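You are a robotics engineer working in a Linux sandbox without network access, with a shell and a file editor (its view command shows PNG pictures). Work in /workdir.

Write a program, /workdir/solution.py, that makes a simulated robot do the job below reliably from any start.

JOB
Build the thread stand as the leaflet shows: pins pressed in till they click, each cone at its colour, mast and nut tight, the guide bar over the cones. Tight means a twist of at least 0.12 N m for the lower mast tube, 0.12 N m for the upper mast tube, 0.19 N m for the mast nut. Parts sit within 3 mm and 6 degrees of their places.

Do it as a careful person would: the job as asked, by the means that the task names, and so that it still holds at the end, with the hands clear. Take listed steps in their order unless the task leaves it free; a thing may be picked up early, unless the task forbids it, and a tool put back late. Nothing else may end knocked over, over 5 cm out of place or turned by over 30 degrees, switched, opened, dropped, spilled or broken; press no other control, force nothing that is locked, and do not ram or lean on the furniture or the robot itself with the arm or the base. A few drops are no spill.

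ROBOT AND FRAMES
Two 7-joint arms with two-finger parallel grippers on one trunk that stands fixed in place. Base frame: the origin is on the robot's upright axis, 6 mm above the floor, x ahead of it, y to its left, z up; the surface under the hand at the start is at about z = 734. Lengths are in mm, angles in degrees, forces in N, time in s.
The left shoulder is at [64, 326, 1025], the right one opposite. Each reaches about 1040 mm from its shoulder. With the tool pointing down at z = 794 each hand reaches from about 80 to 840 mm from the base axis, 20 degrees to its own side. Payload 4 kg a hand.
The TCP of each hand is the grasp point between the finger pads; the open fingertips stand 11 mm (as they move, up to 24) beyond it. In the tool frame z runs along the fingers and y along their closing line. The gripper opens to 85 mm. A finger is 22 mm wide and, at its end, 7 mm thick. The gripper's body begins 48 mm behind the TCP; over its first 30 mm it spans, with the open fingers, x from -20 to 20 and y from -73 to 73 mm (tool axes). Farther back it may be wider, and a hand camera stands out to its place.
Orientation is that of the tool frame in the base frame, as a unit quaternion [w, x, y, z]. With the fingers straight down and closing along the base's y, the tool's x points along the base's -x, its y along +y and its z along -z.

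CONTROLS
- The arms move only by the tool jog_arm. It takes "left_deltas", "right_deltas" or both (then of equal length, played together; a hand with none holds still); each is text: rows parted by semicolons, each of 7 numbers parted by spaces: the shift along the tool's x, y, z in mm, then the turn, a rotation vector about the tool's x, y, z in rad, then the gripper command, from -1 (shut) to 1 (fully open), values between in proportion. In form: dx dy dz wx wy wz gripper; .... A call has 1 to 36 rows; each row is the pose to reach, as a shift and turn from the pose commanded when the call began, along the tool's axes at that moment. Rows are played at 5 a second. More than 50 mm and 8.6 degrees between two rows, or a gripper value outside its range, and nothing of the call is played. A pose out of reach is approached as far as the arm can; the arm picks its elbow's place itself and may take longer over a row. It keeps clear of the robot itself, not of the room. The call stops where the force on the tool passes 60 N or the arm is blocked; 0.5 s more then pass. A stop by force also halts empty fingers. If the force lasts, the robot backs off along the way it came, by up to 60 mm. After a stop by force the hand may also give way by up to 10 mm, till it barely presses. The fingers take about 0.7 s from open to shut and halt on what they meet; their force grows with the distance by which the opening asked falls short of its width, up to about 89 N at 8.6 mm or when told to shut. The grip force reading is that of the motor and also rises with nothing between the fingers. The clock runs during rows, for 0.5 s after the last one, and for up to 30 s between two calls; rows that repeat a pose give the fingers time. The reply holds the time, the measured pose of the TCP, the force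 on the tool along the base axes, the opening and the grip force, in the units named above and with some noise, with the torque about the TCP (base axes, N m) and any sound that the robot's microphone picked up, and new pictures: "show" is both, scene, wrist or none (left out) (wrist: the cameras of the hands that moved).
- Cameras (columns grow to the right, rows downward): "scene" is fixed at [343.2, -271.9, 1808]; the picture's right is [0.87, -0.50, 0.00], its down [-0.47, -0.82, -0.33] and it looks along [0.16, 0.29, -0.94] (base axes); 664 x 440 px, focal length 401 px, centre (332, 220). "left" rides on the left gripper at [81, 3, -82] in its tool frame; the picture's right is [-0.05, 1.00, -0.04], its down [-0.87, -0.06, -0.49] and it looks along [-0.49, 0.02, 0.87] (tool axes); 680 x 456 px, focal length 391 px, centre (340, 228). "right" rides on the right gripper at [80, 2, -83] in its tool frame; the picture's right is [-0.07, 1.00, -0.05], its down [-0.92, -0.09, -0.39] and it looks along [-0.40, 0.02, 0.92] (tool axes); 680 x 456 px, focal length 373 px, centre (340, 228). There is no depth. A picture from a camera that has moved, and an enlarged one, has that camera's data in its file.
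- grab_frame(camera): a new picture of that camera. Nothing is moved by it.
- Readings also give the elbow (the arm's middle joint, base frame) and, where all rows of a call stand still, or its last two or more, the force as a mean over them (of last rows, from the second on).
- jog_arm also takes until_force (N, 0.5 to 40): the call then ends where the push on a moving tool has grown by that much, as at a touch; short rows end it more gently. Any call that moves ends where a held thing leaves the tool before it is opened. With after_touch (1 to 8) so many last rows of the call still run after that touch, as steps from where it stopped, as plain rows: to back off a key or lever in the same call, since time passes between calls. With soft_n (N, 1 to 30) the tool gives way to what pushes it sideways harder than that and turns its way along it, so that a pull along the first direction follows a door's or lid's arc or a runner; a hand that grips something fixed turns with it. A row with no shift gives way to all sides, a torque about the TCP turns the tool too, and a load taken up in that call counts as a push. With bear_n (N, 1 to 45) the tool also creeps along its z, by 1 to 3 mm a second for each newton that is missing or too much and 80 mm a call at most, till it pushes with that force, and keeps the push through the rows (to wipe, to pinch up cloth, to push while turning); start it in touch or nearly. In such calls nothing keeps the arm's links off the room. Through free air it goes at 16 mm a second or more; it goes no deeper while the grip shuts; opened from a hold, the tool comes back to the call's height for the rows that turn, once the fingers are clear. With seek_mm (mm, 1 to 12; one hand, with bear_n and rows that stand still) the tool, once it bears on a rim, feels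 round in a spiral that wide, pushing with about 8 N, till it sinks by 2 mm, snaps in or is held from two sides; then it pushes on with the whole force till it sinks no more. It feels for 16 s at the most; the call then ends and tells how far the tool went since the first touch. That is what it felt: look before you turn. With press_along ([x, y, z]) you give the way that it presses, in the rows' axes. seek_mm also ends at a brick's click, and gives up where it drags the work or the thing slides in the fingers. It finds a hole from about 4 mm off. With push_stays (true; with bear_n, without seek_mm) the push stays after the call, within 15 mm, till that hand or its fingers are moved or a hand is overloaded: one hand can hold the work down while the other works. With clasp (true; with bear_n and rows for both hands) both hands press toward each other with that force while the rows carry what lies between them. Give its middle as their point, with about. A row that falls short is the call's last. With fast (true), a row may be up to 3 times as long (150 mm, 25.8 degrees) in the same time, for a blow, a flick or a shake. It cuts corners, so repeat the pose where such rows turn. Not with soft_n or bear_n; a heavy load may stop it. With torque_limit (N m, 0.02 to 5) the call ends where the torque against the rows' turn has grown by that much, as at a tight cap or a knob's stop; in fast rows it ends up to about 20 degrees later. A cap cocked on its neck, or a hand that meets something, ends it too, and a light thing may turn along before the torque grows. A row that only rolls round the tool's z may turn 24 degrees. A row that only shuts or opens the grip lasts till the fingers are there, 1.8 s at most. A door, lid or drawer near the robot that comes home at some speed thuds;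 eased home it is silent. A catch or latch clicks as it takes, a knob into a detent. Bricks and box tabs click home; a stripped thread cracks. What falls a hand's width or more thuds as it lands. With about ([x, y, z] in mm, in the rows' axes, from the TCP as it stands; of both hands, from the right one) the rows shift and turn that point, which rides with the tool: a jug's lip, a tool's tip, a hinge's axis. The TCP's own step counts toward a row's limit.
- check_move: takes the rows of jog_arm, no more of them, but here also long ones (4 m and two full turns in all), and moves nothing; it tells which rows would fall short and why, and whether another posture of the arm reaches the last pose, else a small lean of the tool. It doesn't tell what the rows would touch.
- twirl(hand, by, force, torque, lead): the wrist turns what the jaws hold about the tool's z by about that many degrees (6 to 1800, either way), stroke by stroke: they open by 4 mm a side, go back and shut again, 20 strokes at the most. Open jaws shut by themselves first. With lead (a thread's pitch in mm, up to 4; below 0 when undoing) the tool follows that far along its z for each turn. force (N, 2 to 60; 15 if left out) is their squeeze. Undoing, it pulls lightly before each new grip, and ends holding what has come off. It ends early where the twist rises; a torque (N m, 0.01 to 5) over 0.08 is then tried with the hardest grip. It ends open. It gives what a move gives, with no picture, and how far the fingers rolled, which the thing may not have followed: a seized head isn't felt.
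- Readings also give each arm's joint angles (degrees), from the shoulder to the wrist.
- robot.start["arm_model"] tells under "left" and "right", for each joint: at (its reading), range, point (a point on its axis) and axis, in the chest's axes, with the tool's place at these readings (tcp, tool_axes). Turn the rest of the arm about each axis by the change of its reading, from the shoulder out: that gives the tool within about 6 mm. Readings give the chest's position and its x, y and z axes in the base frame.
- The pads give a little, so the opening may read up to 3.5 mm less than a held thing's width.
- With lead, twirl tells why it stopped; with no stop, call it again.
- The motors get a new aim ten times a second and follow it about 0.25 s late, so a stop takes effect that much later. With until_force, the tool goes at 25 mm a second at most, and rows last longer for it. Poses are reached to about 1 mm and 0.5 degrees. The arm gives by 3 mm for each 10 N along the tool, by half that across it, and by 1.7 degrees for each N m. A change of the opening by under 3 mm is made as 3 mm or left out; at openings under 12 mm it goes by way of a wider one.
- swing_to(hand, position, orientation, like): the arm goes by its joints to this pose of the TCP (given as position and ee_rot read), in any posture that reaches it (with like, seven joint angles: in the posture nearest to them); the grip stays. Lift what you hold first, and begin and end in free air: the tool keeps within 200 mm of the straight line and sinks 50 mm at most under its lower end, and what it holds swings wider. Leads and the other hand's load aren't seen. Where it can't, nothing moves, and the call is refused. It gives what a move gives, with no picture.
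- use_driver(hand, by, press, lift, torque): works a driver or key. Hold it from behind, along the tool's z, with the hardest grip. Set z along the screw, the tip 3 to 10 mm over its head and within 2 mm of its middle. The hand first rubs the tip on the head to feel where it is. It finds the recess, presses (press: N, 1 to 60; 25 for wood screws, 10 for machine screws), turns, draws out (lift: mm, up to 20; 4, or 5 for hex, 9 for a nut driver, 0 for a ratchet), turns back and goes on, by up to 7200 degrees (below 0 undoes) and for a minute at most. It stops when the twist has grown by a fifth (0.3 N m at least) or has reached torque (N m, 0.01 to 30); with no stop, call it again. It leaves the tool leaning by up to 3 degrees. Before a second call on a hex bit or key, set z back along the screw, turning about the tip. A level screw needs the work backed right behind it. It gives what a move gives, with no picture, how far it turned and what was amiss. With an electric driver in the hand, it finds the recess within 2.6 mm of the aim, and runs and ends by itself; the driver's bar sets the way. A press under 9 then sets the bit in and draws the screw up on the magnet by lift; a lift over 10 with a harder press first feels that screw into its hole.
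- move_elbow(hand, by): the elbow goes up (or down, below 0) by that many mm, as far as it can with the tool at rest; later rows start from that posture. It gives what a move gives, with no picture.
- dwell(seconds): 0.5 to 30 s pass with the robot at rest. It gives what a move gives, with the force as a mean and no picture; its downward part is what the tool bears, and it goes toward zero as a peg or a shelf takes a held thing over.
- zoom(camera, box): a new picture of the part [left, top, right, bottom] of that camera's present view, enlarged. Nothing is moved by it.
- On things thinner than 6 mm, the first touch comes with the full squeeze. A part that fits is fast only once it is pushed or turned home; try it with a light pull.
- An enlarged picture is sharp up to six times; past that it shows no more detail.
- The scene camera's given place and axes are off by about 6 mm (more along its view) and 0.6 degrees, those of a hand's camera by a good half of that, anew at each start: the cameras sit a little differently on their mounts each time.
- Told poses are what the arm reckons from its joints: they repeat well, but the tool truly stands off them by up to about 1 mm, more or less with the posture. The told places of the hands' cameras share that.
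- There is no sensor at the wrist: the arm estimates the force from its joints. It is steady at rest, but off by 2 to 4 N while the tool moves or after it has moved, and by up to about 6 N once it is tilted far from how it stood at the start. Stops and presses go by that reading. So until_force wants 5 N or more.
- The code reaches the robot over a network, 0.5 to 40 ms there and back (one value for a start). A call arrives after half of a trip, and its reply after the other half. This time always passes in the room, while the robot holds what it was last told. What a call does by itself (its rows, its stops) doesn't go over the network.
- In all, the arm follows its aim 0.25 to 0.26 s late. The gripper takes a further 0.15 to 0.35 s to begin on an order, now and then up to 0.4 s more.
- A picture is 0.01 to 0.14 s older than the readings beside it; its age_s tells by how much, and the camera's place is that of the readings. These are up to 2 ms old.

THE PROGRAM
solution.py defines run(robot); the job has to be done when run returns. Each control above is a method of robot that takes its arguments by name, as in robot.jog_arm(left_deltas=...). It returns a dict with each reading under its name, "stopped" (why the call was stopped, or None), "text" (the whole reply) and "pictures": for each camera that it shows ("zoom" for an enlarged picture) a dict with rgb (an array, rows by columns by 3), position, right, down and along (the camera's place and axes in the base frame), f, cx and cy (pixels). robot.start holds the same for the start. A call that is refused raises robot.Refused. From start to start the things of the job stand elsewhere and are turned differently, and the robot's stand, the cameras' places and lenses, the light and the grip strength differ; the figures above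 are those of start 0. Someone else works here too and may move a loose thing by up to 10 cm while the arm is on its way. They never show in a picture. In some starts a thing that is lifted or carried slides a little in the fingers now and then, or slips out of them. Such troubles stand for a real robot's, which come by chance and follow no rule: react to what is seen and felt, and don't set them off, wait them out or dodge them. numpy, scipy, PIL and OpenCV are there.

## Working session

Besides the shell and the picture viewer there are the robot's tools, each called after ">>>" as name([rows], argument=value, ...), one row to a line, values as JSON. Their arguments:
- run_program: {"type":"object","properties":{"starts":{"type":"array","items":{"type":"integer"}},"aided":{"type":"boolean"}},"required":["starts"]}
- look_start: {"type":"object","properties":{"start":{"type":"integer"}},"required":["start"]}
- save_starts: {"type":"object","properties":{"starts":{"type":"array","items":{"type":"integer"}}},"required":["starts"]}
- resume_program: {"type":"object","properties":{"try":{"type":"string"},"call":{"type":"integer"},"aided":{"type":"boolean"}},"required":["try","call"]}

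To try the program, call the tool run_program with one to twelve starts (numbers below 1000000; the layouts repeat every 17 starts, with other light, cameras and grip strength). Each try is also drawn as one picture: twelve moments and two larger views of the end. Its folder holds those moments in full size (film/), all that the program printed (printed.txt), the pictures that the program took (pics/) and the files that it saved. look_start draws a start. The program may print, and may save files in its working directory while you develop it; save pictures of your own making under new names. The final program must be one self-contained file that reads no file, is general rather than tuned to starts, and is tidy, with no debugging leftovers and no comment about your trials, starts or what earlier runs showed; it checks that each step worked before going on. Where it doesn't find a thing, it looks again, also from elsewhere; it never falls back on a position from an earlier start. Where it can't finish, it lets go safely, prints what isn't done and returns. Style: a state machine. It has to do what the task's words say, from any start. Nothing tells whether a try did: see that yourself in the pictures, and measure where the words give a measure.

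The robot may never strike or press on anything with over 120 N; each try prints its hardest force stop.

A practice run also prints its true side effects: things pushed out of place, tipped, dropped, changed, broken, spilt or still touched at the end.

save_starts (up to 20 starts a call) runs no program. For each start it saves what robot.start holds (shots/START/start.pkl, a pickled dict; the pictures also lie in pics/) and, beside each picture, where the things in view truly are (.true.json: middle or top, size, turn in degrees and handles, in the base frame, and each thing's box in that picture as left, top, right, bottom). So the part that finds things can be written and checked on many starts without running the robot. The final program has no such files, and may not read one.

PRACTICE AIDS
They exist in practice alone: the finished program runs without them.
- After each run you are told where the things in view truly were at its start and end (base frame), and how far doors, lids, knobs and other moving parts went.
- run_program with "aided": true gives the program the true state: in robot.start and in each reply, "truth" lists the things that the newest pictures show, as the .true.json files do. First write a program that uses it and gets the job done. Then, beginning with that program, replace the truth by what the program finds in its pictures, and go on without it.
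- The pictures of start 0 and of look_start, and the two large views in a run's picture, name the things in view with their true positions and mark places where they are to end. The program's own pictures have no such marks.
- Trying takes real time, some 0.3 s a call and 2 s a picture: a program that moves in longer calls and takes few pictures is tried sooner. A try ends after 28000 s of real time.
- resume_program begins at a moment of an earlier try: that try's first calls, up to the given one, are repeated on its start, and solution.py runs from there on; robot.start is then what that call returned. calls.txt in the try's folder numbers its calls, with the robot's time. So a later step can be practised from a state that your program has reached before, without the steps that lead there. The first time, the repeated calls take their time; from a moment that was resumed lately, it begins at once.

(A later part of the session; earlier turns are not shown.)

```bash
cd /workdir && ls -la . src dev && wc -l src/*.py
```

```text
.:
total 56
drwxr-xr-x  9 agent agent  4096 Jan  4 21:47 .
drwxr-xr-x 22 root  root   4096 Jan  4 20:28 ..
drwxr-xr-x  2 agent agent  4096 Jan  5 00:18 dev
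drwxr-xr-x  2 agent agent  4096 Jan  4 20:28 pics
drwxr-xr-x 33 agent agent  4096 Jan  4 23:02 runs
drwxr-xr-x 59 agent agent  4096 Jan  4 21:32 shots
-rw-r--r--  1 agent agent 10825 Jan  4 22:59 solution.py
drwxr-xr-x  2 agent agent  4096 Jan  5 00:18 src
drwxr-xr-x  3 agent agent  4096 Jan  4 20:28 start0
drwxr-xr-x  2 agent agent  4096 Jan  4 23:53 v

dev:
total 5456
drwxr-xr-x 2 agent agent   4096 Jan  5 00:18 .
drwxr-xr-x 9 agent agent   4096 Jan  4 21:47 ..
-rw-r--r-- 1 agent agent   1729 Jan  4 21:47 ba.py
-rw-r--r-- 1 agent agent 336554 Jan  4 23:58 bench17.pkl
-rw-r--r-- 1 agent agent 333578 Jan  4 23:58 bench19.pkl
-rw-r--r-- 1 agent agent 338042 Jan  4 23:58 bench20.pkl
-rw-r--r-- 1 agent agent 336554 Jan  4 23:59 bench21.pkl
-rw-r--r-- 1 agent agent 335066 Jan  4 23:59 bench22.pkl
-rw-r--r-- 1 agent agent 335066 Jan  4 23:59 bench23.pkl
-rw-r--r-- 1 agent agent 336554 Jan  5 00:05 bench24.pkl
-rw-r--r-- 1 agent agent 333578 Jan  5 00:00 bench25.pkl
-rw-r--r-- 1 agent agent 336554 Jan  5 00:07 bench26.pkl
-rw-r--r-- 1 agent agent 335066 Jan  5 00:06 bench27.pkl
-rw-r--r-- 1 agent agent 333578 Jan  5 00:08 bench28.pkl
-rw-r--r-- 1 agent agent 336554 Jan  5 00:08 bench29.pkl
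-rw-r--r-- 1 agent agent 330602 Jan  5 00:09 bench30.pkl
-rw-r--r-- 1 agent agent 334586 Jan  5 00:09 bench31.pkl
-rw-r--r-- 1 agent agent 336554 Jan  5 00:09 bench32.pkl
-rw-r--r-- 1 agent agent 335066 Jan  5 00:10 bench35.pkl
-rwxr-xr-x 1 agent agent    257 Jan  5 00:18 build.sh
-rw-r--r-- 1 agent agent   2250 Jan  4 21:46 cal0.py
-rw-r--r-- 1 agent agent    293 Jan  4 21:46 cal008.pkl
-rw-r--r-- 1 agent agent    436 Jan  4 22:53 ct.py
-rw-r--r-- 1 agent agent   2690 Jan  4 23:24 data.py
-rw-r--r-- 1 agent agent    739 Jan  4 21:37 e1.py
-rw-r--r-- 1 agent agent   1439 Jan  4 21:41 e2.py
-rw-r--r-- 1 agent agent   2106 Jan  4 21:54 e3.py
-rw-r--r-- 1 agent agent   3644 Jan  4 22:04 e4.py
-rw-r--r-- 1 agent agent   2670 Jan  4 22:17 e5.py
-rw-r--r-- 1 agent agent   1648 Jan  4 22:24 e6.py
-rw-r--r-- 1 agent agent    417 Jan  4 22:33 e7.py
-rw-r--r-- 1 agent agent    849 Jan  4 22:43 e8.py
-rw-r--r-- 1 agent agent   3012 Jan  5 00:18 f1.py
-rw-r--r-- 1 agent agent   1035 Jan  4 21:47 fing.py
-rw-r--r-- 1 agent agent   4580 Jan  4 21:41 lib0.py
-rw-r--r-- 1 agent agent  11654 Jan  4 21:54 lib1.py
-rwxr-xr-x 1 agent agent    991 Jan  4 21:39 lt.py
-rw-r--r-- 1 agent agent    454 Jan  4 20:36 mont.py
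-rw-r--r-- 1 agent agent   2063 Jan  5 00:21 p1.py
-rw-r--r-- 1 agent agent    199 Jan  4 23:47 par.sh
-rw-r--r-- 1 agent agent   2133 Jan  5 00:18 rec.py
-rw-r--r-- 1 agent agent   1598 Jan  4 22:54 s1.py
-rw-r--r-- 1 agent agent   4228 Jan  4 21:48 shape.py
-rw-r--r-- 1 agent agent   2017 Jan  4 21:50 shape1.py
-rw-r--r-- 1 agent agent   2719 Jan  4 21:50 shape2.py
-rw-r--r-- 1 agent agent    761 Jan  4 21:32 summ.py
-rw-r--r-- 1 agent agent    340 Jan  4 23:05 t1.py
-rw-r--r-- 1 agent agent    345 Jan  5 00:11 t10.py
-rw-r--r-- 1 agent agent    865 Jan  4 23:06 t2.py
-rw-r--r-- 1 agent agent   1018 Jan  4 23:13 t3.py
-rw-r--r-- 1 agent agent   1297 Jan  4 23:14 t4.py
-rw-r--r-- 1 agent agent    692 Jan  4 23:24 t5.py
-rw-r--r-- 1 agent agent   2207 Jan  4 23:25 t6.py
-rw-r--r-- 1 agent agent   1294 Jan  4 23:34 t7.py
-rw-r--r-- 1 agent agent   1423 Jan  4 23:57 t8.py
-rw-r--r-- 1 agent agent    783 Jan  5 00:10 t9.py
-rwxr-xr-x 1 agent agent    636 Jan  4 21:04 tile.py
-rw-r--r-- 1 agent agent   3330 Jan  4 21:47 vis0.py

src:
total 100
drwxr-xr-x 2 agent agent  4096 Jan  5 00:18 .
drwxr-xr-x 9 agent agent  4096 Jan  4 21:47 ..
-rw-r--r-- 1 agent agent  2481 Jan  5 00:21 10_geometry.py
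-rw-r--r-- 1 agent agent  7993 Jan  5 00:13 20_shapes.py
-rw-r--r-- 1 agent agent  8774 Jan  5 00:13 30_vision.py
-rw-r--r-- 1 agent agent  9550 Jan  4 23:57 35_finding.py
-rw-r--r-- 1 agent agent  8012 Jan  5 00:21 40_arm.py
-rw-r--r-- 1 agent agent 10396 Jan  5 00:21 50_bench.py
-rw-r--r-- 1 agent agent 12116 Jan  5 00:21 60_planning.py
-rw-r--r-- 1 agent agent 21536 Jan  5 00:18 70_builder.py
  101 src/10_geometry.py
  168 src/20_shapes.py
  179 src/30_vision.py
  188 src/35_finding.py
  161 src/40_arm.py
  188 src/50_bench.py
  221 src/60_planning.py
  438 src/70_builder.py
 1644 total
```

```bash
cd /workdir && cat src/00* 2>/dev/null; cat src/10_geometry.py src/20_shapes.py
```

```text
import collections
import contextlib
import functools
import itertools

import cv2
import numpy as np
from scipy import ndimage
from scipy.optimize import least_squares
from scipy.spatial import cKDTree
from scipy.spatial.transform import Rotation

UP = np.array([0.0, 0.0, 1.0])


# ---------------------------------------------------------------- geometry

def norm(v):
    return np.linalg.norm(v, axis=-1)


def unit(v):
    v = np.asarray(v, float)
    return v / np.maximum(norm(v), 1e-9)[..., None]


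def dot(a, b):
    return np.einsum("...i,...i->...", a, b)


def turn(vector):
    """Rotation matrix of a rotation vector in degrees."""
    return Rotation.from_rotvec(np.array(vector, float), degrees=True).as_matrix()


def heading(angle):
    """Level unit vector at an azimuth in degrees."""
    a = np.radians(angle)
    return np.stack([np.cos(a), np.sin(a), np.zeros_like(a)], -1)


def azimuth(v):
    return np.degrees(np.arctan2(v[..., 1], v[..., 0]))


def angle_between(a, b):
    return np.degrees(np.arctan2(norm(np.cross(a, b)), dot(a, b)))


def wrap(angle):
    return (angle + 180.0) % 360.0 - 180.0


def swing(a, b):
    """The shortest rotation that takes direction a to direction b."""
    axis = np.cross(a, b) + 1e-8 * np.cross(a, [0.6, 0.8, 0.0])
    return turn(unit(axis) * angle_between(a, b)[..., None])


class Pose:
    """A frame: its origin p and its axes, the columns of R."""

    def __init__(self, p=(0, 0, 0), R=None):
        self.p = np.array(p, float)
        self.R = np.eye(3) if R is None else np.array(R, float)

    @property
    def axis(self):
        return self.R[:, 2]

    @property
    def tilt(self):
        return angle_between(self.axis, UP)

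    @property
    def angle(self):
        return np.degrees(Rotation.from_matrix(self.R).magnitude())

    def __mul__(self, other):
        return Pose(self.p + self.R @ other.p, self.R @ other.R)

    def inverse(self):
        return Pose(-self.R.T @ self.p, self.R.T)

    def at(self, local):
        return np.asarray(local, float) @ self.R.T + self.p

    def local(self, points):
        return (np.asarray(points, float) - self.p) @ self.R

    def shifted(self, by):
        return Pose(self.p + by, self.R)

    def turned(self, R, about):
        return Pose(about + R @ (self.p - about), R @ self.R)

    def nudged(self, step):
        """Shifted and turned along its own axes, by mm and degrees."""
        return self * Pose(step[:3], turn(step[3:6]))



# ------------------------------------------------------------------- parts

# Lowest and highest hue (degrees), saturation and value (0 to 1) of each paint.
PAINTS = {
    "red": ((-28, 0.42, 0.15), (21, 1, 1)),
    "yellow": ((28, 0.30, 0.25), (72, 1, 1)),
    "green": ((80, 0.15, 0.10), (180, 1, 1)),
    "blue": ((195, 0.20, 0.15), (265, 1, 1)),
    "brass": ((20, 0.55, 0.15), (65, 1, 1)),
    "steel": ((-60, 0, 0.10), (300, 0.6, 1)),
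    "pale": ((-60, 0, 0.5), (300, 0.4, 1)),
    "black": ((-60, 0, 0), (300, 0.4, 0.48)),
}
COLOURS = ("red", "yellow", "green", "blue")

# Sizes of a kit whose pins stand 64 mm apart. Profiles are (radius, height).
PIN = [(0, 0), (3.7, 0), (3.7, 10.1), (7.2, 10.1), (7.2, 13), (3.8, 13), (3.8, 71.9),
       (1.9, 76.3), (0, 76.3)]
TUBE = [(0, 0), (8.3, 0), (8.3, 4.2), (10.5, 4.2), (10.5, 15.2), (6.3, 15.2), (6.3, 96), (3.8, 96)]
LOWER = TUBE + [(3.8, 104.2), (2.9, 106.3), (0, 106.3)]
UPPER = TUBE + [(3.8, 121), (2.9, 122.6), (0, 122.6)]
HOLDER = [(4.3, 0), (18.4, 0), (18.4, 3.9), (12.9, 3.9), (12.9, 19.5), (8.7, 30.8), (4.3, 30.8)]
CONE = [(13.5, 0), (21.1, 0), (21.1, 4.8), (25.7, 8.5), (17.9, 75.9), (11.5, 77.6),
        (10.4, 85.4), (7.6, 85.4)]
NUT = [(4.2, 0), (8.9, 0), (8.9, 4.3), (13.1, 4.3), (13.1, 13.6), (4.2, 13.6)]
ROW = (-96, -32, 32, 96)
BASE_HEIGHT, BOARD_HEIGHT = 17.3, 8.7

# A place to take a part by: an upright stretch of it, its width, and the ways the hand may face.
Grip = collections.namedtuple("Grip", "low high width yaws")


def line(a, b, spacing=4.0):
    """Points along an edge, each with the stretch of the edge that it stands for."""
    a, b = np.array(a, float), np.array(b, float)
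    count = int(np.ceil(norm(b - a) / spacing))
    step = (b - a) / count
    return np.c_[a + np.outer(np.arange(count) + 0.5, step), np.tile(step, (count, 1))]


def ring(centre, radius):
    count = int(np.clip(2 * radius, 8, 32))
    out = radius * heading(np.arange(count) * 360 / count)
    return np.c_[centre + out, np.cross(UP, out) * 2 * np.pi / count]


def rectangle(centre, half_x, half_y, spacing=4.0):
    corners = np.array([(-1, -1, 0), (1, -1, 0), (1, 1, 0), (-1, 1, 0), (-1, -1, 0)])
    corners = centre + corners * [half_x, half_y, 0]
    return np.vstack([line(a, b, spacing) for a, b in itertools.pairwise(corners)])


def sheet(centre, half_x, half_y, spacing=6.0):
    x, y = (np.linspace(-h, h, int(2 * h / spacing) + 2) for h in (half_x, half_y))
    return centre + np.array([(a, b, 0) for a in x for b in y])


class Lathe:
    """A round part. Its frame has z along its axis and its origin in its foot."""
    long_way, turns = UP, range(0, 360, 10)

    def __init__(self, name, profile, paint, size, *grips):
        self.name = name
        self.r, self.z = size * np.array(profile, float).T
        self.radius, self.length = self.r.max(), self.z.max()
        self.middle = UP * self.length / 2
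        self.spots = [(paint, UP * self.length * share) for share in (0.3, 0.5, 0.7)]
        self.normals = unit(np.c_[np.diff(self.z), -np.diff(self.r)])
        corners = np.c_[self.r, 0 * self.r, self.z]
        self.flanks = np.vstack([line(a, b) for a, b, n in zip(corners, corners[1:], self.normals)
                                 if n[0] > 0.5])
        bends = np.diff(np.r_[-180, azimuth(self.normals), 180])
        self.rims = np.vstack([ring(UP * z, r) for r, z, bend in zip(self.r, self.z, bends)
                               if r > 0 and bend > 30])
        self.skin = np.vstack([self.rims, *(ring(UP * p[2], p[0]) for p in self.flanks)])[:, :3]
        self.grips = [Grip(UP * low, UP * high, 2 * self.radius_at(low + 3), self.turns)
                      for low, high in size * np.array(grips)]

    def radius_at(self, z):
        return np.interp(z, self.z + 1e-6 * np.arange(len(self.z)), self.r, 0, 0)

    def edges(self, eye):
        """The outline and the rims that are seen from a point of its frame."""
        r, _, z, dr, _, dz = self.flanks.T
        cosine = (r + dr / dz * (eye[2] - z)) / max(norm(eye[:2]), 1e-6)
        parts = [self.rims]
        for side in (1, -1):
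            out = heading(azimuth(eye) + side * np.degrees(np.arccos(np.clip(cosine, -1, 1))))
            flank = np.c_[out[:, :2] * r[:, None], z, out[:, :2] * dr[:, None], dz]
            parts.append(flank[abs(cosine) < 1])
        edges = np.vstack(parts)
        points = edges[:, :3]
        rays = unit(eye - points)
        nearest = -dot(points[:, :2], rays[:, :2]) / (dot(rays[:, :2], rays[:, :2]) + 1e-9)
        levels = np.unique(np.r_[self.z - 0.05, self.z + 0.05])
        ways = np.c_[(levels - points[:, 2:]) / (rays[:, 2:] + 1e-9), nearest, 1 + 0 * nearest]
        passed = points[:, None] + np.maximum(ways, 0)[..., None] * rays[:, None]
        inside = norm(passed[..., :2]) < self.radius_at(passed[..., 2]) - 0.2
        return edges[~(inside & (ways > 0.5)).any(1)]

    def rest(self, tilt, way, level):
        """Its pose on a level surface, leant one way, with its middle over the origin."""
        R = turn(heading(way + 90.0) * tilt)
        p = -R @ self.middle
        p[2] = level - (self.skin @ R[2]).min()
        return Pose(p, R)

    def lying_tilt(self):
        return min(range(60, 120), key=lambda tilt: self.rest(tilt, 0, 0).at(self.middle)[2])


class Base:
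    """The base plate. Its origin is the middle of its top, x runs along the holes."""
    name, long_way = "base", (1, 0, 0)

    def __init__(self, size):
        self.middle = np.zeros(3)
        self.half = size * np.array([130.8, 50.3])
        self.holes = size * np.array([(x, -17.5, 0) for x in ROW])
        self.labels = size * np.array([(x, -43.1, 0) for x in ROW])
        self.stud = size * np.array([0, 34.85, 0])
        self.outline = np.vstack([rectangle(self.middle, *self.half, 12),
                                  *(ring(hole, 3.8 * size) for hole in self.holes),
                                  *(rectangle(p, 10.55 * size, 3.3 * size) for p in self.labels)])
        self.outline[:, 3:] = 4 * unit(self.outline[:, 3:])
        self.spots = [("pale", size * np.array([x, y, 0])) for x in (-115, 115) for y in (-30, 38)]
        self.skin = np.vstack([sheet(self.middle, *self.half), self.stud + UP * 10 * size])
        self.grips = [Grip(self.stud + UP * 2, self.stud + UP * 9, 7.6 * size, Lathe.turns)]

    def edges(self, eye):
        return self.outline

    def rest(self, tilt, way, level):
        return Pose(UP * (level + BASE_HEIGHT), turn(UP * way))


class Bar:
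    """The guide bar. Its origin is the foot of its hub, its stem runs along -y."""
    name, long_way, turns = "guide bar", (1, 0, 0), [0]

    def __init__(self, size):
        eyelets = [ring((x, -52.3, 11.7), 3.3) for x in ROW]
        beam = rectangle((0, -52.3, 11.7), 108.4, 7.4, 8)
        beam = beam[(abs(beam[:, 0]) > 7) | (beam[:, 1] < -50)]
        stem = [line((x, -45, 11.7), (x, -11, 11.7)) for x in (-6.8, 6.8)]
        hub = [ring(UP * 15.6, 10.6), ring(UP * 15.6, 4.2)]
        self.outline = size * np.vstack([beam, *eyelets, *stem, *hub])
        self.outline[:, 3:] = 4 * unit(self.outline[:, 3:])
        self.middle = size * np.array([0, -35, 7.8])
        spots = [(0, -52.3), (-82, -52.3), (82, -52.3), (0, -15), (-48, -52.3), (48, -52.3), (0, -34)]
        self.spots = [("white", size * np.array([x, y, 11.7])) for x, y in spots]
        top = self.outline[:, :3]
        self.skin = np.vstack([top, top * [1, 1, -1] + UP * 15.6 * size])
        places = [(0, -28.5, (90, 270))] + [(x, -52.3, (0, 180)) for x in (-30, 30)]
        self.grips = [Grip(size * np.array([x, y, 2]), size * np.array([x, y, 10]), 14 * size, yaws)
                      for x, y, yaws in places]

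    def edges(self, eye):
        return self.outline

    def rest(self, tilt, way, level):
        R = turn(UP * way) @ turn([tilt, 0, 0])
        p = -R @ self.middle
        p[2] = level - (self.skin @ R[2]).min()
        return Pose(p, R)
```

```bash
cd /workdir && cat src/30_vision.py src/35_finding.py
```

```text
# ------------------------------------------------------------------ vision

def camera_pose(picture):
    axes = np.stack([picture["right"], picture["down"], picture["along"]], 1)
    return Pose(picture["position"], Rotation.from_matrix(axes).as_matrix())


def fingertip(width):
    """How far the fingertips stand beyond the TCP at this opening."""
    return np.sqrt(57.15**2 - (width / 2 - 5.9) ** 2) - 32.85


def hand_boxes(width):
    """The hand as boxes (lowest and highest corner) in the tool's frame, the fingers first."""
    y, z = width / 2, fingertip(width)
    finger = np.array([[(-11, y, z - 16), (11, y + 7.6, z)],
                       [(-11, y, z - 37), (11, y + 14, z - 16)],
                       [(-19.5, y, z - 57), (19.5, y + 33, z - 37)],
                       [(-19.5, 8 + y / 5, -48), (19.5, 56 + y / 2.5, z - 57)]])
    fingers = np.stack([finger, np.sort(finger * [1, -1, 1], 1)], 1).reshape(-1, 2, 3)
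    palm, body = [(-20, -73, -78), (20, 73, -48)], [(-42, -48, -140), (42, 48, -76)]
    camera, wrist = [(40, -32, -135), (120, 32, -64)], [(-65, -50, -360), (50, 50, -95)]
    return np.vstack([fingers, [palm, body, camera, wrist]])


def corners(boxes):
    return boxes[..., list(itertools.product((0, 1), repeat=3)), range(3)]


class View:
    """A picture from a hand's camera."""

    def __init__(self, arm, picture):
        self.arm, self.tool, self.hinges, self.width = arm, arm.told, arm.hinges, arm.width
        self.rgb, self.told = np.asarray(picture["rgb"], np.uint8), camera_pose(picture)
        self.f, self.centre = picture["f"], np.array([picture["cx"], picture["cy"]]) - 0.5
        self.size = np.array(self.rgb.shape[1::-1])
        self.place_camera()

    def place_camera(self):
        self.camera = self.arm.trued(self.told, self.hinges).nudged(self.arm.lens_error)
        self.open = np.pad(np.ones(self.size[::-1] - 8, np.uint8), 4)
        self.blank(self.arm.trued(self.tool, self.hinges), hand_boxes(self.width)[:6])

    def blank(self, tool, boxes):
        """Leaves out what a hand hides."""
        for outline in self.project(tool.at(corners(boxes + [[-1], [1]]))):
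            cv2.fillConvexPoly(self.open, cv2.convexHull(outline.astype(np.int32)), 0)

    def project(self, points):
        rays = self.camera.local(points)
        return self.centre + self.f * rays[..., :2] / np.maximum(rays[..., 2:], 5)

    def rays(self, pixels):
        return unit(np.c_[(pixels - self.centre) / self.f, np.ones(len(pixels))])

    def shows(self, points):
        u, v = np.moveaxis(np.clip(self.project(points) + 0.5, 0, self.size - 1).astype(int), -1, 0)
        return self.open[v, u] > 0

    def sees(self, part):
        return self.shows(part.pose.at(part.shape.skin[::7])).mean() > 0.3

    def smooth(self):
        return cv2.GaussianBlur(self.rgb.astype(np.float32), (0, 0), 0.8) + 25

    def grain(self):
        """The way that edges run at each pixel: a vector of their doubled angle, 0 to 1 long."""
        light = np.log(self.smooth)
        gx, gy = (cv2.Sobel(light, -1, *way, scale=0.25) for way in ((1, 0), (0, 1)))
        xx, yy, xy = dot(gx, gx), dot(gy, gy), dot(gx, gy)
        faint = 0.003 + 4 * np.quantile((xx + yy)[::4, ::4], 0.3)
        return np.dstack([xx - yy, 2 * xy]) * (self.open / (xx + yy + faint))[..., None]

    def paints(self):
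        """Where each paint may be. Plain is clear of edges, white is lighter than its ground."""
        hsv = cv2.cvtColor((self.smooth - 25).clip(0, 254) / 255, cv2.COLOR_RGB2HSV)
        hsv[..., 0] = (hsv[..., 0] + 60) % 360 - 60
        masks = {paint: cv2.inRange(hsv, *bounds) & self.open for paint, bounds in PAINTS.items()}
        light = np.log(cv2.GaussianBlur(self.smooth, (0, 0), 1))
        contrast = cv2.morphologyEx(light, cv2.MORPH_GRADIENT, np.ones((7, 7))).max(2)
        relief = cv2.morphologyEx(light[..., 2], cv2.MORPH_TOPHAT, np.ones((41, 41)))
        masks["plain"] = self.open & (contrast < 0.15)
        masks["steel"] &= contrast > 0.1
        masks["white"] = masks["pale"] & (relief > 0.11)
        return masks

    def from_above(self, image, grid, level):
        """An image of this view laid onto the cells of a level plane."""
        plane = self.camera.R.T @ np.c_[[0, grid.step, 0], [grid.step, 0, 0],
                                        np.r_[grid.corner, level] - self.camera.p]
        lens = np.c_[[self.f, 0, 0], [0, self.f, 0], [*self.centre, 1]]
        return cv2.warpPerspective(image, lens @ plane, grid.shape[::-1],
                                   flags=cv2.WARP_INVERSE_MAP | cv2.INTER_NEAREST)

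    def trace(self, part, screens=()):
        """A part's edges in this picture: points, pixels, normals and lengths."""
        edges = part.shape.edges(part.pose.local(self.camera.p)) * part.size
        points = part.pose.at(edges[:, :3] + part.shape.middle * (1 - part.size))
        pixels = self.project(points)
        along = self.project(points + 0.1 * edges[:, 3:] @ part.pose.R.T) - pixels
        lengths = 10 * norm(along) * self.camera.local(points)[:, 2] / self.f
        for screen in screens:
            lengths = lengths * ~screen.hides(points, self.camera.p)
        return points, pixels, unit(along)[:, ::-1] * [1, -1], lengths

    def probe(self, pixels, normals, reach):
        """The nearest clear edge along each normal: how far it is, and how well it agrees."""
        count = int(np.clip(2 * reach + 2, 4, 30))
        step = max(1.0, (2 * reach + 2) / count)
        ways = np.arange(-count, count + 1) * step
        spots = pixels[:, None] + ways[:, None] * normals[:, None]
        aside = normals[:, None, ::-1] * [1, -1]
        shades = sum(sample(self.smooth, spots + k * aside) for k in (-1.2, 0, 1.2))
        slopes = norm(shades[:, 2:] - shades[:, :-2])
        a, b, c = slopes[:, :-2], slopes[:, 1:-1], slopes[:, 2:]
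        peaks = (b >= a) & (b > c)
        offsets = ways[2:-2] + peaks * step * (a - c) / np.minimum(2 * (a - 2 * b + c), -1e-6)
        agree = peaks * dot(sample(self.grain, spots[:, 2:-2]), doubled(normals)[:, None]).clip(0)
        best = np.arange(len(pixels)), np.argmax(agree * b**0.3 * np.exp(-0.5 * (offsets / reach) ** 2), 1)
        return offsets[best], agree[best]


def sample(image, pixels):
    return cv2.remap(image, np.ascontiguousarray(pixels, np.float32), None, cv2.INTER_LINEAR)


def doubled(normals):
    x, y = normals.T
    return np.c_[x * x - y * y, 2 * x * y]


def calibrate(arms, views):
    """Finds how the cameras truly sit, so that the rays to the same features meet.

    Returns the points where they meet."""
    sift = cv2.SIFT_create(900, contrastThreshold=0.015, enable_precise_upscale=True)
    features = []
    for view in views:
        keys, marks = sift.detectAndCompute(cv2.cvtColor(view.rgb, cv2.COLOR_RGB2GRAY),
                                            cv2.erode(view.open, np.ones((25, 25))))
        features.append((view.rays(np.array([key.pt for key in keys]).reshape(-1, 2)), marks))
    pairs, rays = [], []
    for i, j in itertools.combinations([k for k, f in enumerate(features) if len(f[0]) > 2], 2):
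        for best, second in cv2.BFMatcher().knnMatch(features[i][1], features[j][1], 2):
            if best.distance < 0.72 * second.distance:
                pairs.append((i, j))
                rays.append((features[i][0][best.queryIdx], features[j][0][best.trainIdx]))
    pairs, rays = np.array(pairs), np.array(rays)

    def meet(errors):
        cameras = [v.told.nudged(errors.reshape(2, 6)[arms.index(v.arm)]) for v in views]
        p, q = np.array([c.p for c in cameras])[pairs.T]
        r, s = np.einsum("nkij,nkj->kni", np.array([c.R for c in cameras])[pairs], rays)
        across = np.cross(r, s)
        far_r, far_s = (dot(np.cross(q - p, w), across) / dot(across, across) for w in (s, r))
        gaps = dot(q - p, unit(across)) / np.hypot(far_r, far_s) * views[0].f
        sound = (np.minimum(far_r, far_s) > 120) & (norm(across) > 0.15)
        return gaps, p + r * far_r[:, None], sound

    spread = np.tile([3, 3, 6, 0.35, 0.35, 0.35], 2)
    errors = np.zeros(12)
    for limit, blur in ((14, 3), (4, 1), (1.5, 0.3)):
        gaps, _, sound = meet(errors)
        keep = sound & (abs(gaps) < limit)
        pairs, rays = pairs[keep], rays[keep]
        errors = least_squares(lambda e: np.r_[meet(e)[0], 0.1 * e / spread], errors,
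                               loss="cauchy", f_scale=blur, x_scale=spread).x
    for arm, error in zip(arms, errors.reshape(2, 6)):
        arm.lens_error = error
    for view in views:
        view.place_camera()
    gaps, points, _ = meet(errors)
    return points[abs(gaps) < 0.6]


class Part:
    """A shape at a pose, and how well the pictures bear that out (0 to 1)."""

    def __init__(self, shape, pose):
        self.shape, self.pose, self.score, self.size = shape, pose, 0.0, 1.0

    def nudge(self, change, axes):
        turned = self.pose.turned(turn(axes @ change[3:6]), self.middle)
        self.pose, self.size = turned.shifted(axes @ change[:3]), self.size + change[6]

    @property
    def middle(self):
        return self.pose.at(self.shape.middle)

    @property
    def skin(self):
        return self.pose.at(self.shape.skin)

    def hides(self, points, eye):
        if not isinstance(self.shape, Lathe):
            return np.zeros(len(points), bool)
        points, rays = self.pose.local(points), unit(eye - points) @ self.pose.R
        ends = np.sort(([0.1, self.shape.length - 0.1] - points[:, 2:]) / (rays[:, 2:] + 1e-9))
        nearest = -dot(points[:, :2], rays[:, :2]) / (dot(rays[:, :2], rays[:, :2]) + 1e-9)
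        ways = np.clip(nearest, *ends.T)
        passed = points + ways[:, None] * rays
        return norm(passed[:, :2]) < self.shape.radius_at(passed[:, 2]) + 1.5

    def overlaps(self, other):
        a, b = (np.array([p.pose.at(spot) for _, spot in p.shape.spots]) for p in (self, other))
        girth = sum(np.median(p.shape.r) if isinstance(p.shape, Lathe) else 5 for p in (self, other))
        return norm((a[:, None] - b)[..., :2]).min() < girth


class Misfit:
    """How far the edges in a picture lie from those of a part, in units of the reach."""

    def __init__(self, view, part, reach, screens=()):
        self.points, pixels, normals, lengths = view.trace(part, screens)
        mm = view.camera.local(self.points)[:, 2].clip(5) / view.f
        span = max(1.0, reach / np.median(mm))
        offsets, agree = view.probe(pixels, normals, span)
        self.table = np.c_[offsets / span, agree, lengths * view.shows(self.points)]
        pull = np.c_[normals, -dot(normals, pixels - view.centre) / view.f] @ view.camera.R.T
        self.pull = pull / (mm * span)[:, None]

    def effects(self, about, axes):
        """How its edges move with a shift, a turn in degrees, and a growth of the part."""
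        arms = self.points - about
        twists = np.radians(np.cross(arms, self.pull))
        return np.c_[self.pull @ axes, twists @ axes, dot(arms, self.pull)]


def settle(table, effects, moved):
    """The step that best removes the misfit, and how well each edge then fits."""
    misses, agree, lengths = table.T
    step = np.zeros_like(moved)
    for _ in range(8):
        weighted = effects.T * (agree * lengths / (1 + 3 * (misses - effects @ step) ** 2) ** 2)
        step = np.linalg.solve(weighted @ effects + np.eye(len(step)), weighted @ misses - moved)
    return step, agree * np.exp(-(misses - effects @ step) ** 2)


def fit(part, views, reaches, shift, twist=(0, 0, 0), growth=0.0, axes=np.eye(3), screens=()):
    """A copy of the part, moved till its edges lie on those in the pictures.

    It looks for edges within each of the reaches (mm) in turn. Shift and twist (along and
    about the axes) and growth tell how far off the part is likely to be."""
    part = Part(part.shape, part.pose)
    spread, moved = np.r_[shift, twist, growth], np.zeros(7)
    views = [view for view in views if view.sees(part)]
    for reach in reaches if views else ():
        misfits = [Misfit(view, part, reach, screens) for view in views]
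        effects = np.vstack([m.effects(part.middle, axes) for m in misfits]) * spread
        table = np.vstack([m.table for m in misfits])
        step, support = settle(table, effects, moved)
        across = (unit(np.vstack([m.pull for m in misfits])) @ part.pose.R @ part.shape.long_way) ** 2
        lengths = table[:, 2:] * np.c_[np.ones_like(across), across]
        part.score = np.sqrt(np.prod(support @ lengths / (lengths.sum(0) + [30, 5])))
        part.nudge(step * spread, axes)
        moved += step
    return part


def refine_calibration(arms, views, parts):
    """Improves the errors of the cameras and the joints with the edges of parts that are found."""
    spread = np.r_[np.tile([1, 1, 2, 0.15, 0.15, 0.15, 0], 2), np.full(14, 0.06),
                   np.tile([2, 2, 2, 1, 1, 1, 0.005], len(parts))]
    moved = np.zeros_like(spread)
    for reach in (3, 2, 1.5, 1, 1):
        tables, effects = [], []
        for (k, part), view in itertools.product(enumerate(parts), views):
            if view.sees(part):
                misfit, side = Misfit(view, part, reach), arms.index(view.arm)
                block = np.zeros((len(misfit.points), 4 + len(parts), 7))
                block[:, side] = -misfit.effects(view.camera.p, view.camera.R)
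                for joint, (point, axis) in enumerate(view.hinges):
                    block[:, 2 + side, joint] = -misfit.effects(point, np.eye(3))[:, 3:6] @ axis
                block[:, 4 + k] = misfit.effects(part.middle, np.eye(3))
                tables.append(misfit.table)
                effects.append(block.reshape(len(block), -1) * spread)
        step, _ = settle(np.vstack(tables), np.vstack(effects), moved)
        moved += step
        changes = (step * spread).reshape(-1, 7)
        for side, arm in enumerate(arms):
            arm.lens_error += changes[side, :6]
            arm.joint_error += changes[2 + side]
        for part, change in zip(parts, changes[4:]):
            part.nudge(change, np.eye(3))
        for view in views:
            view.place_camera()


class Grid:
    """Square cells that cover a rectangle of the table."""

    def __init__(self, corner, far_corner, step=2.0):
        self.corner, self.step = np.array(corner, float), step
        self.shape = tuple(((far_corner - self.corner) / step).astype(int).tolist())

    def points(self, cells):
        return np.pad(self.corner + self.step * cells, ((0, 0), (0, 1)))

    def read(self, image, points):
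        """An image's values at points; 0 outside of it."""
        cells = np.rint((points[..., :2] - self.corner) / self.step).astype(int)
        within = np.clip(cells, 0, np.subtract(self.shape, 1))
        return image[within[..., 0], within[..., 1]] * (within == cells).all(-1)


class Search:
    """Looks for shapes at every cell of a grid, in several pictures at once."""

    def __init__(self, views, grid, allowed=None):
        self.views, self.grid, self.allowed, self.shares = views, grid, allowed, {}

    def share(self, paint, level):
        """Which share of the pictures shows this paint at each cell of a level."""
        if (paint, level) not in self.shares:
            seen = sum(v.from_above(v.open, self.grid, level) for v in self.views)
            painted = sum(v.from_above(v.paints[paint], self.grid, level) for v in self.views)
            self.shares[paint, level] = painted / np.maximum(seen, 1.5, dtype=np.float32)
        return self.shares[paint, level]

    def match(self, shape, rest, places):
        """How well the pictures' edges follow a shape's, at places near each other."""
        centre = places.mean(0)
        support, total = np.zeros((2, len(places)))
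        for view in self.views:
            if not view.shows(rest.at(shape.middle) + places[::9]).any():
                continue
            points, _, normals, lengths = view.trace(Part(shape, rest.shifted(centre)))
            marks = np.searchsorted(np.cumsum(lengths), (np.arange(40) + 0.5) / 40 * lengths.sum())
            rays = (view.camera.local(points[marks]).astype(np.float32)
                    + ((places - centre) @ view.camera.R).astype(np.float32)[:, None])
            lens = np.c_[[view.f, 0, 0], [0, view.f, 0], [*view.centre, 1], np.zeros(3)]
            pixels = cv2.perspectiveTransform(rays, lens)
            grain = sample(view.grain, pixels).reshape(len(places), -1)
            support += grain @ doubled(normals[marks]).ravel().astype(np.float32) * lengths.sum() / 40
            total += sample(view.open, pixels).sum(1) * lengths.sum() / 40
        return support / (total + 0.4 * total.max() + 1)

    def guesses(self, shape, rests, count, spots=None):
        """The likeliest poses of a shape that rests in one of the given ways."""
        best, choice = np.zeros(self.grid.shape), np.zeros(self.grid.shape, int)
        for index, rest in enumerate(rests):
            cells = None
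            for paint, spot in spots or shape.spots:
                spot = rest.at(spot)
                share = self.share(paint, 4 * round(spot[2] / 4))
                if cells is None:
                    cells = np.argwhere(share > 0.45) - np.rint(spot[:2] / self.grid.step).astype(int)
                    cells = cells[((cells >= 0) & (cells < self.grid.shape)).all(1)]
                cells = cells[self.grid.read(share, self.grid.points(cells) + spot) > 0.45]
            if self.allowed:
                cells = cells[self.allowed(self.grid.points(cells))]
            tiles = cells // 40 @ [1, 1000]
            for tile in np.unique(tiles):
                near = cells[tiles == tile]
                scores = self.match(shape, rest, self.grid.points(near))
                better = scores > best[tuple(near.T)]
                best[tuple(near[better].T)], choice[tuple(near[better].T)] = scores[better], index
        peaks = np.argwhere((best == ndimage.maximum_filter(best, 9)) & (best > 0.08))
        peaks = peaks[np.argsort(-best[tuple(peaks.T)])[:count]]
        return [rests[choice[tuple(cell)]].shifted(place)
                for cell, place in zip(peaks, self.grid.points(peaks))]
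```

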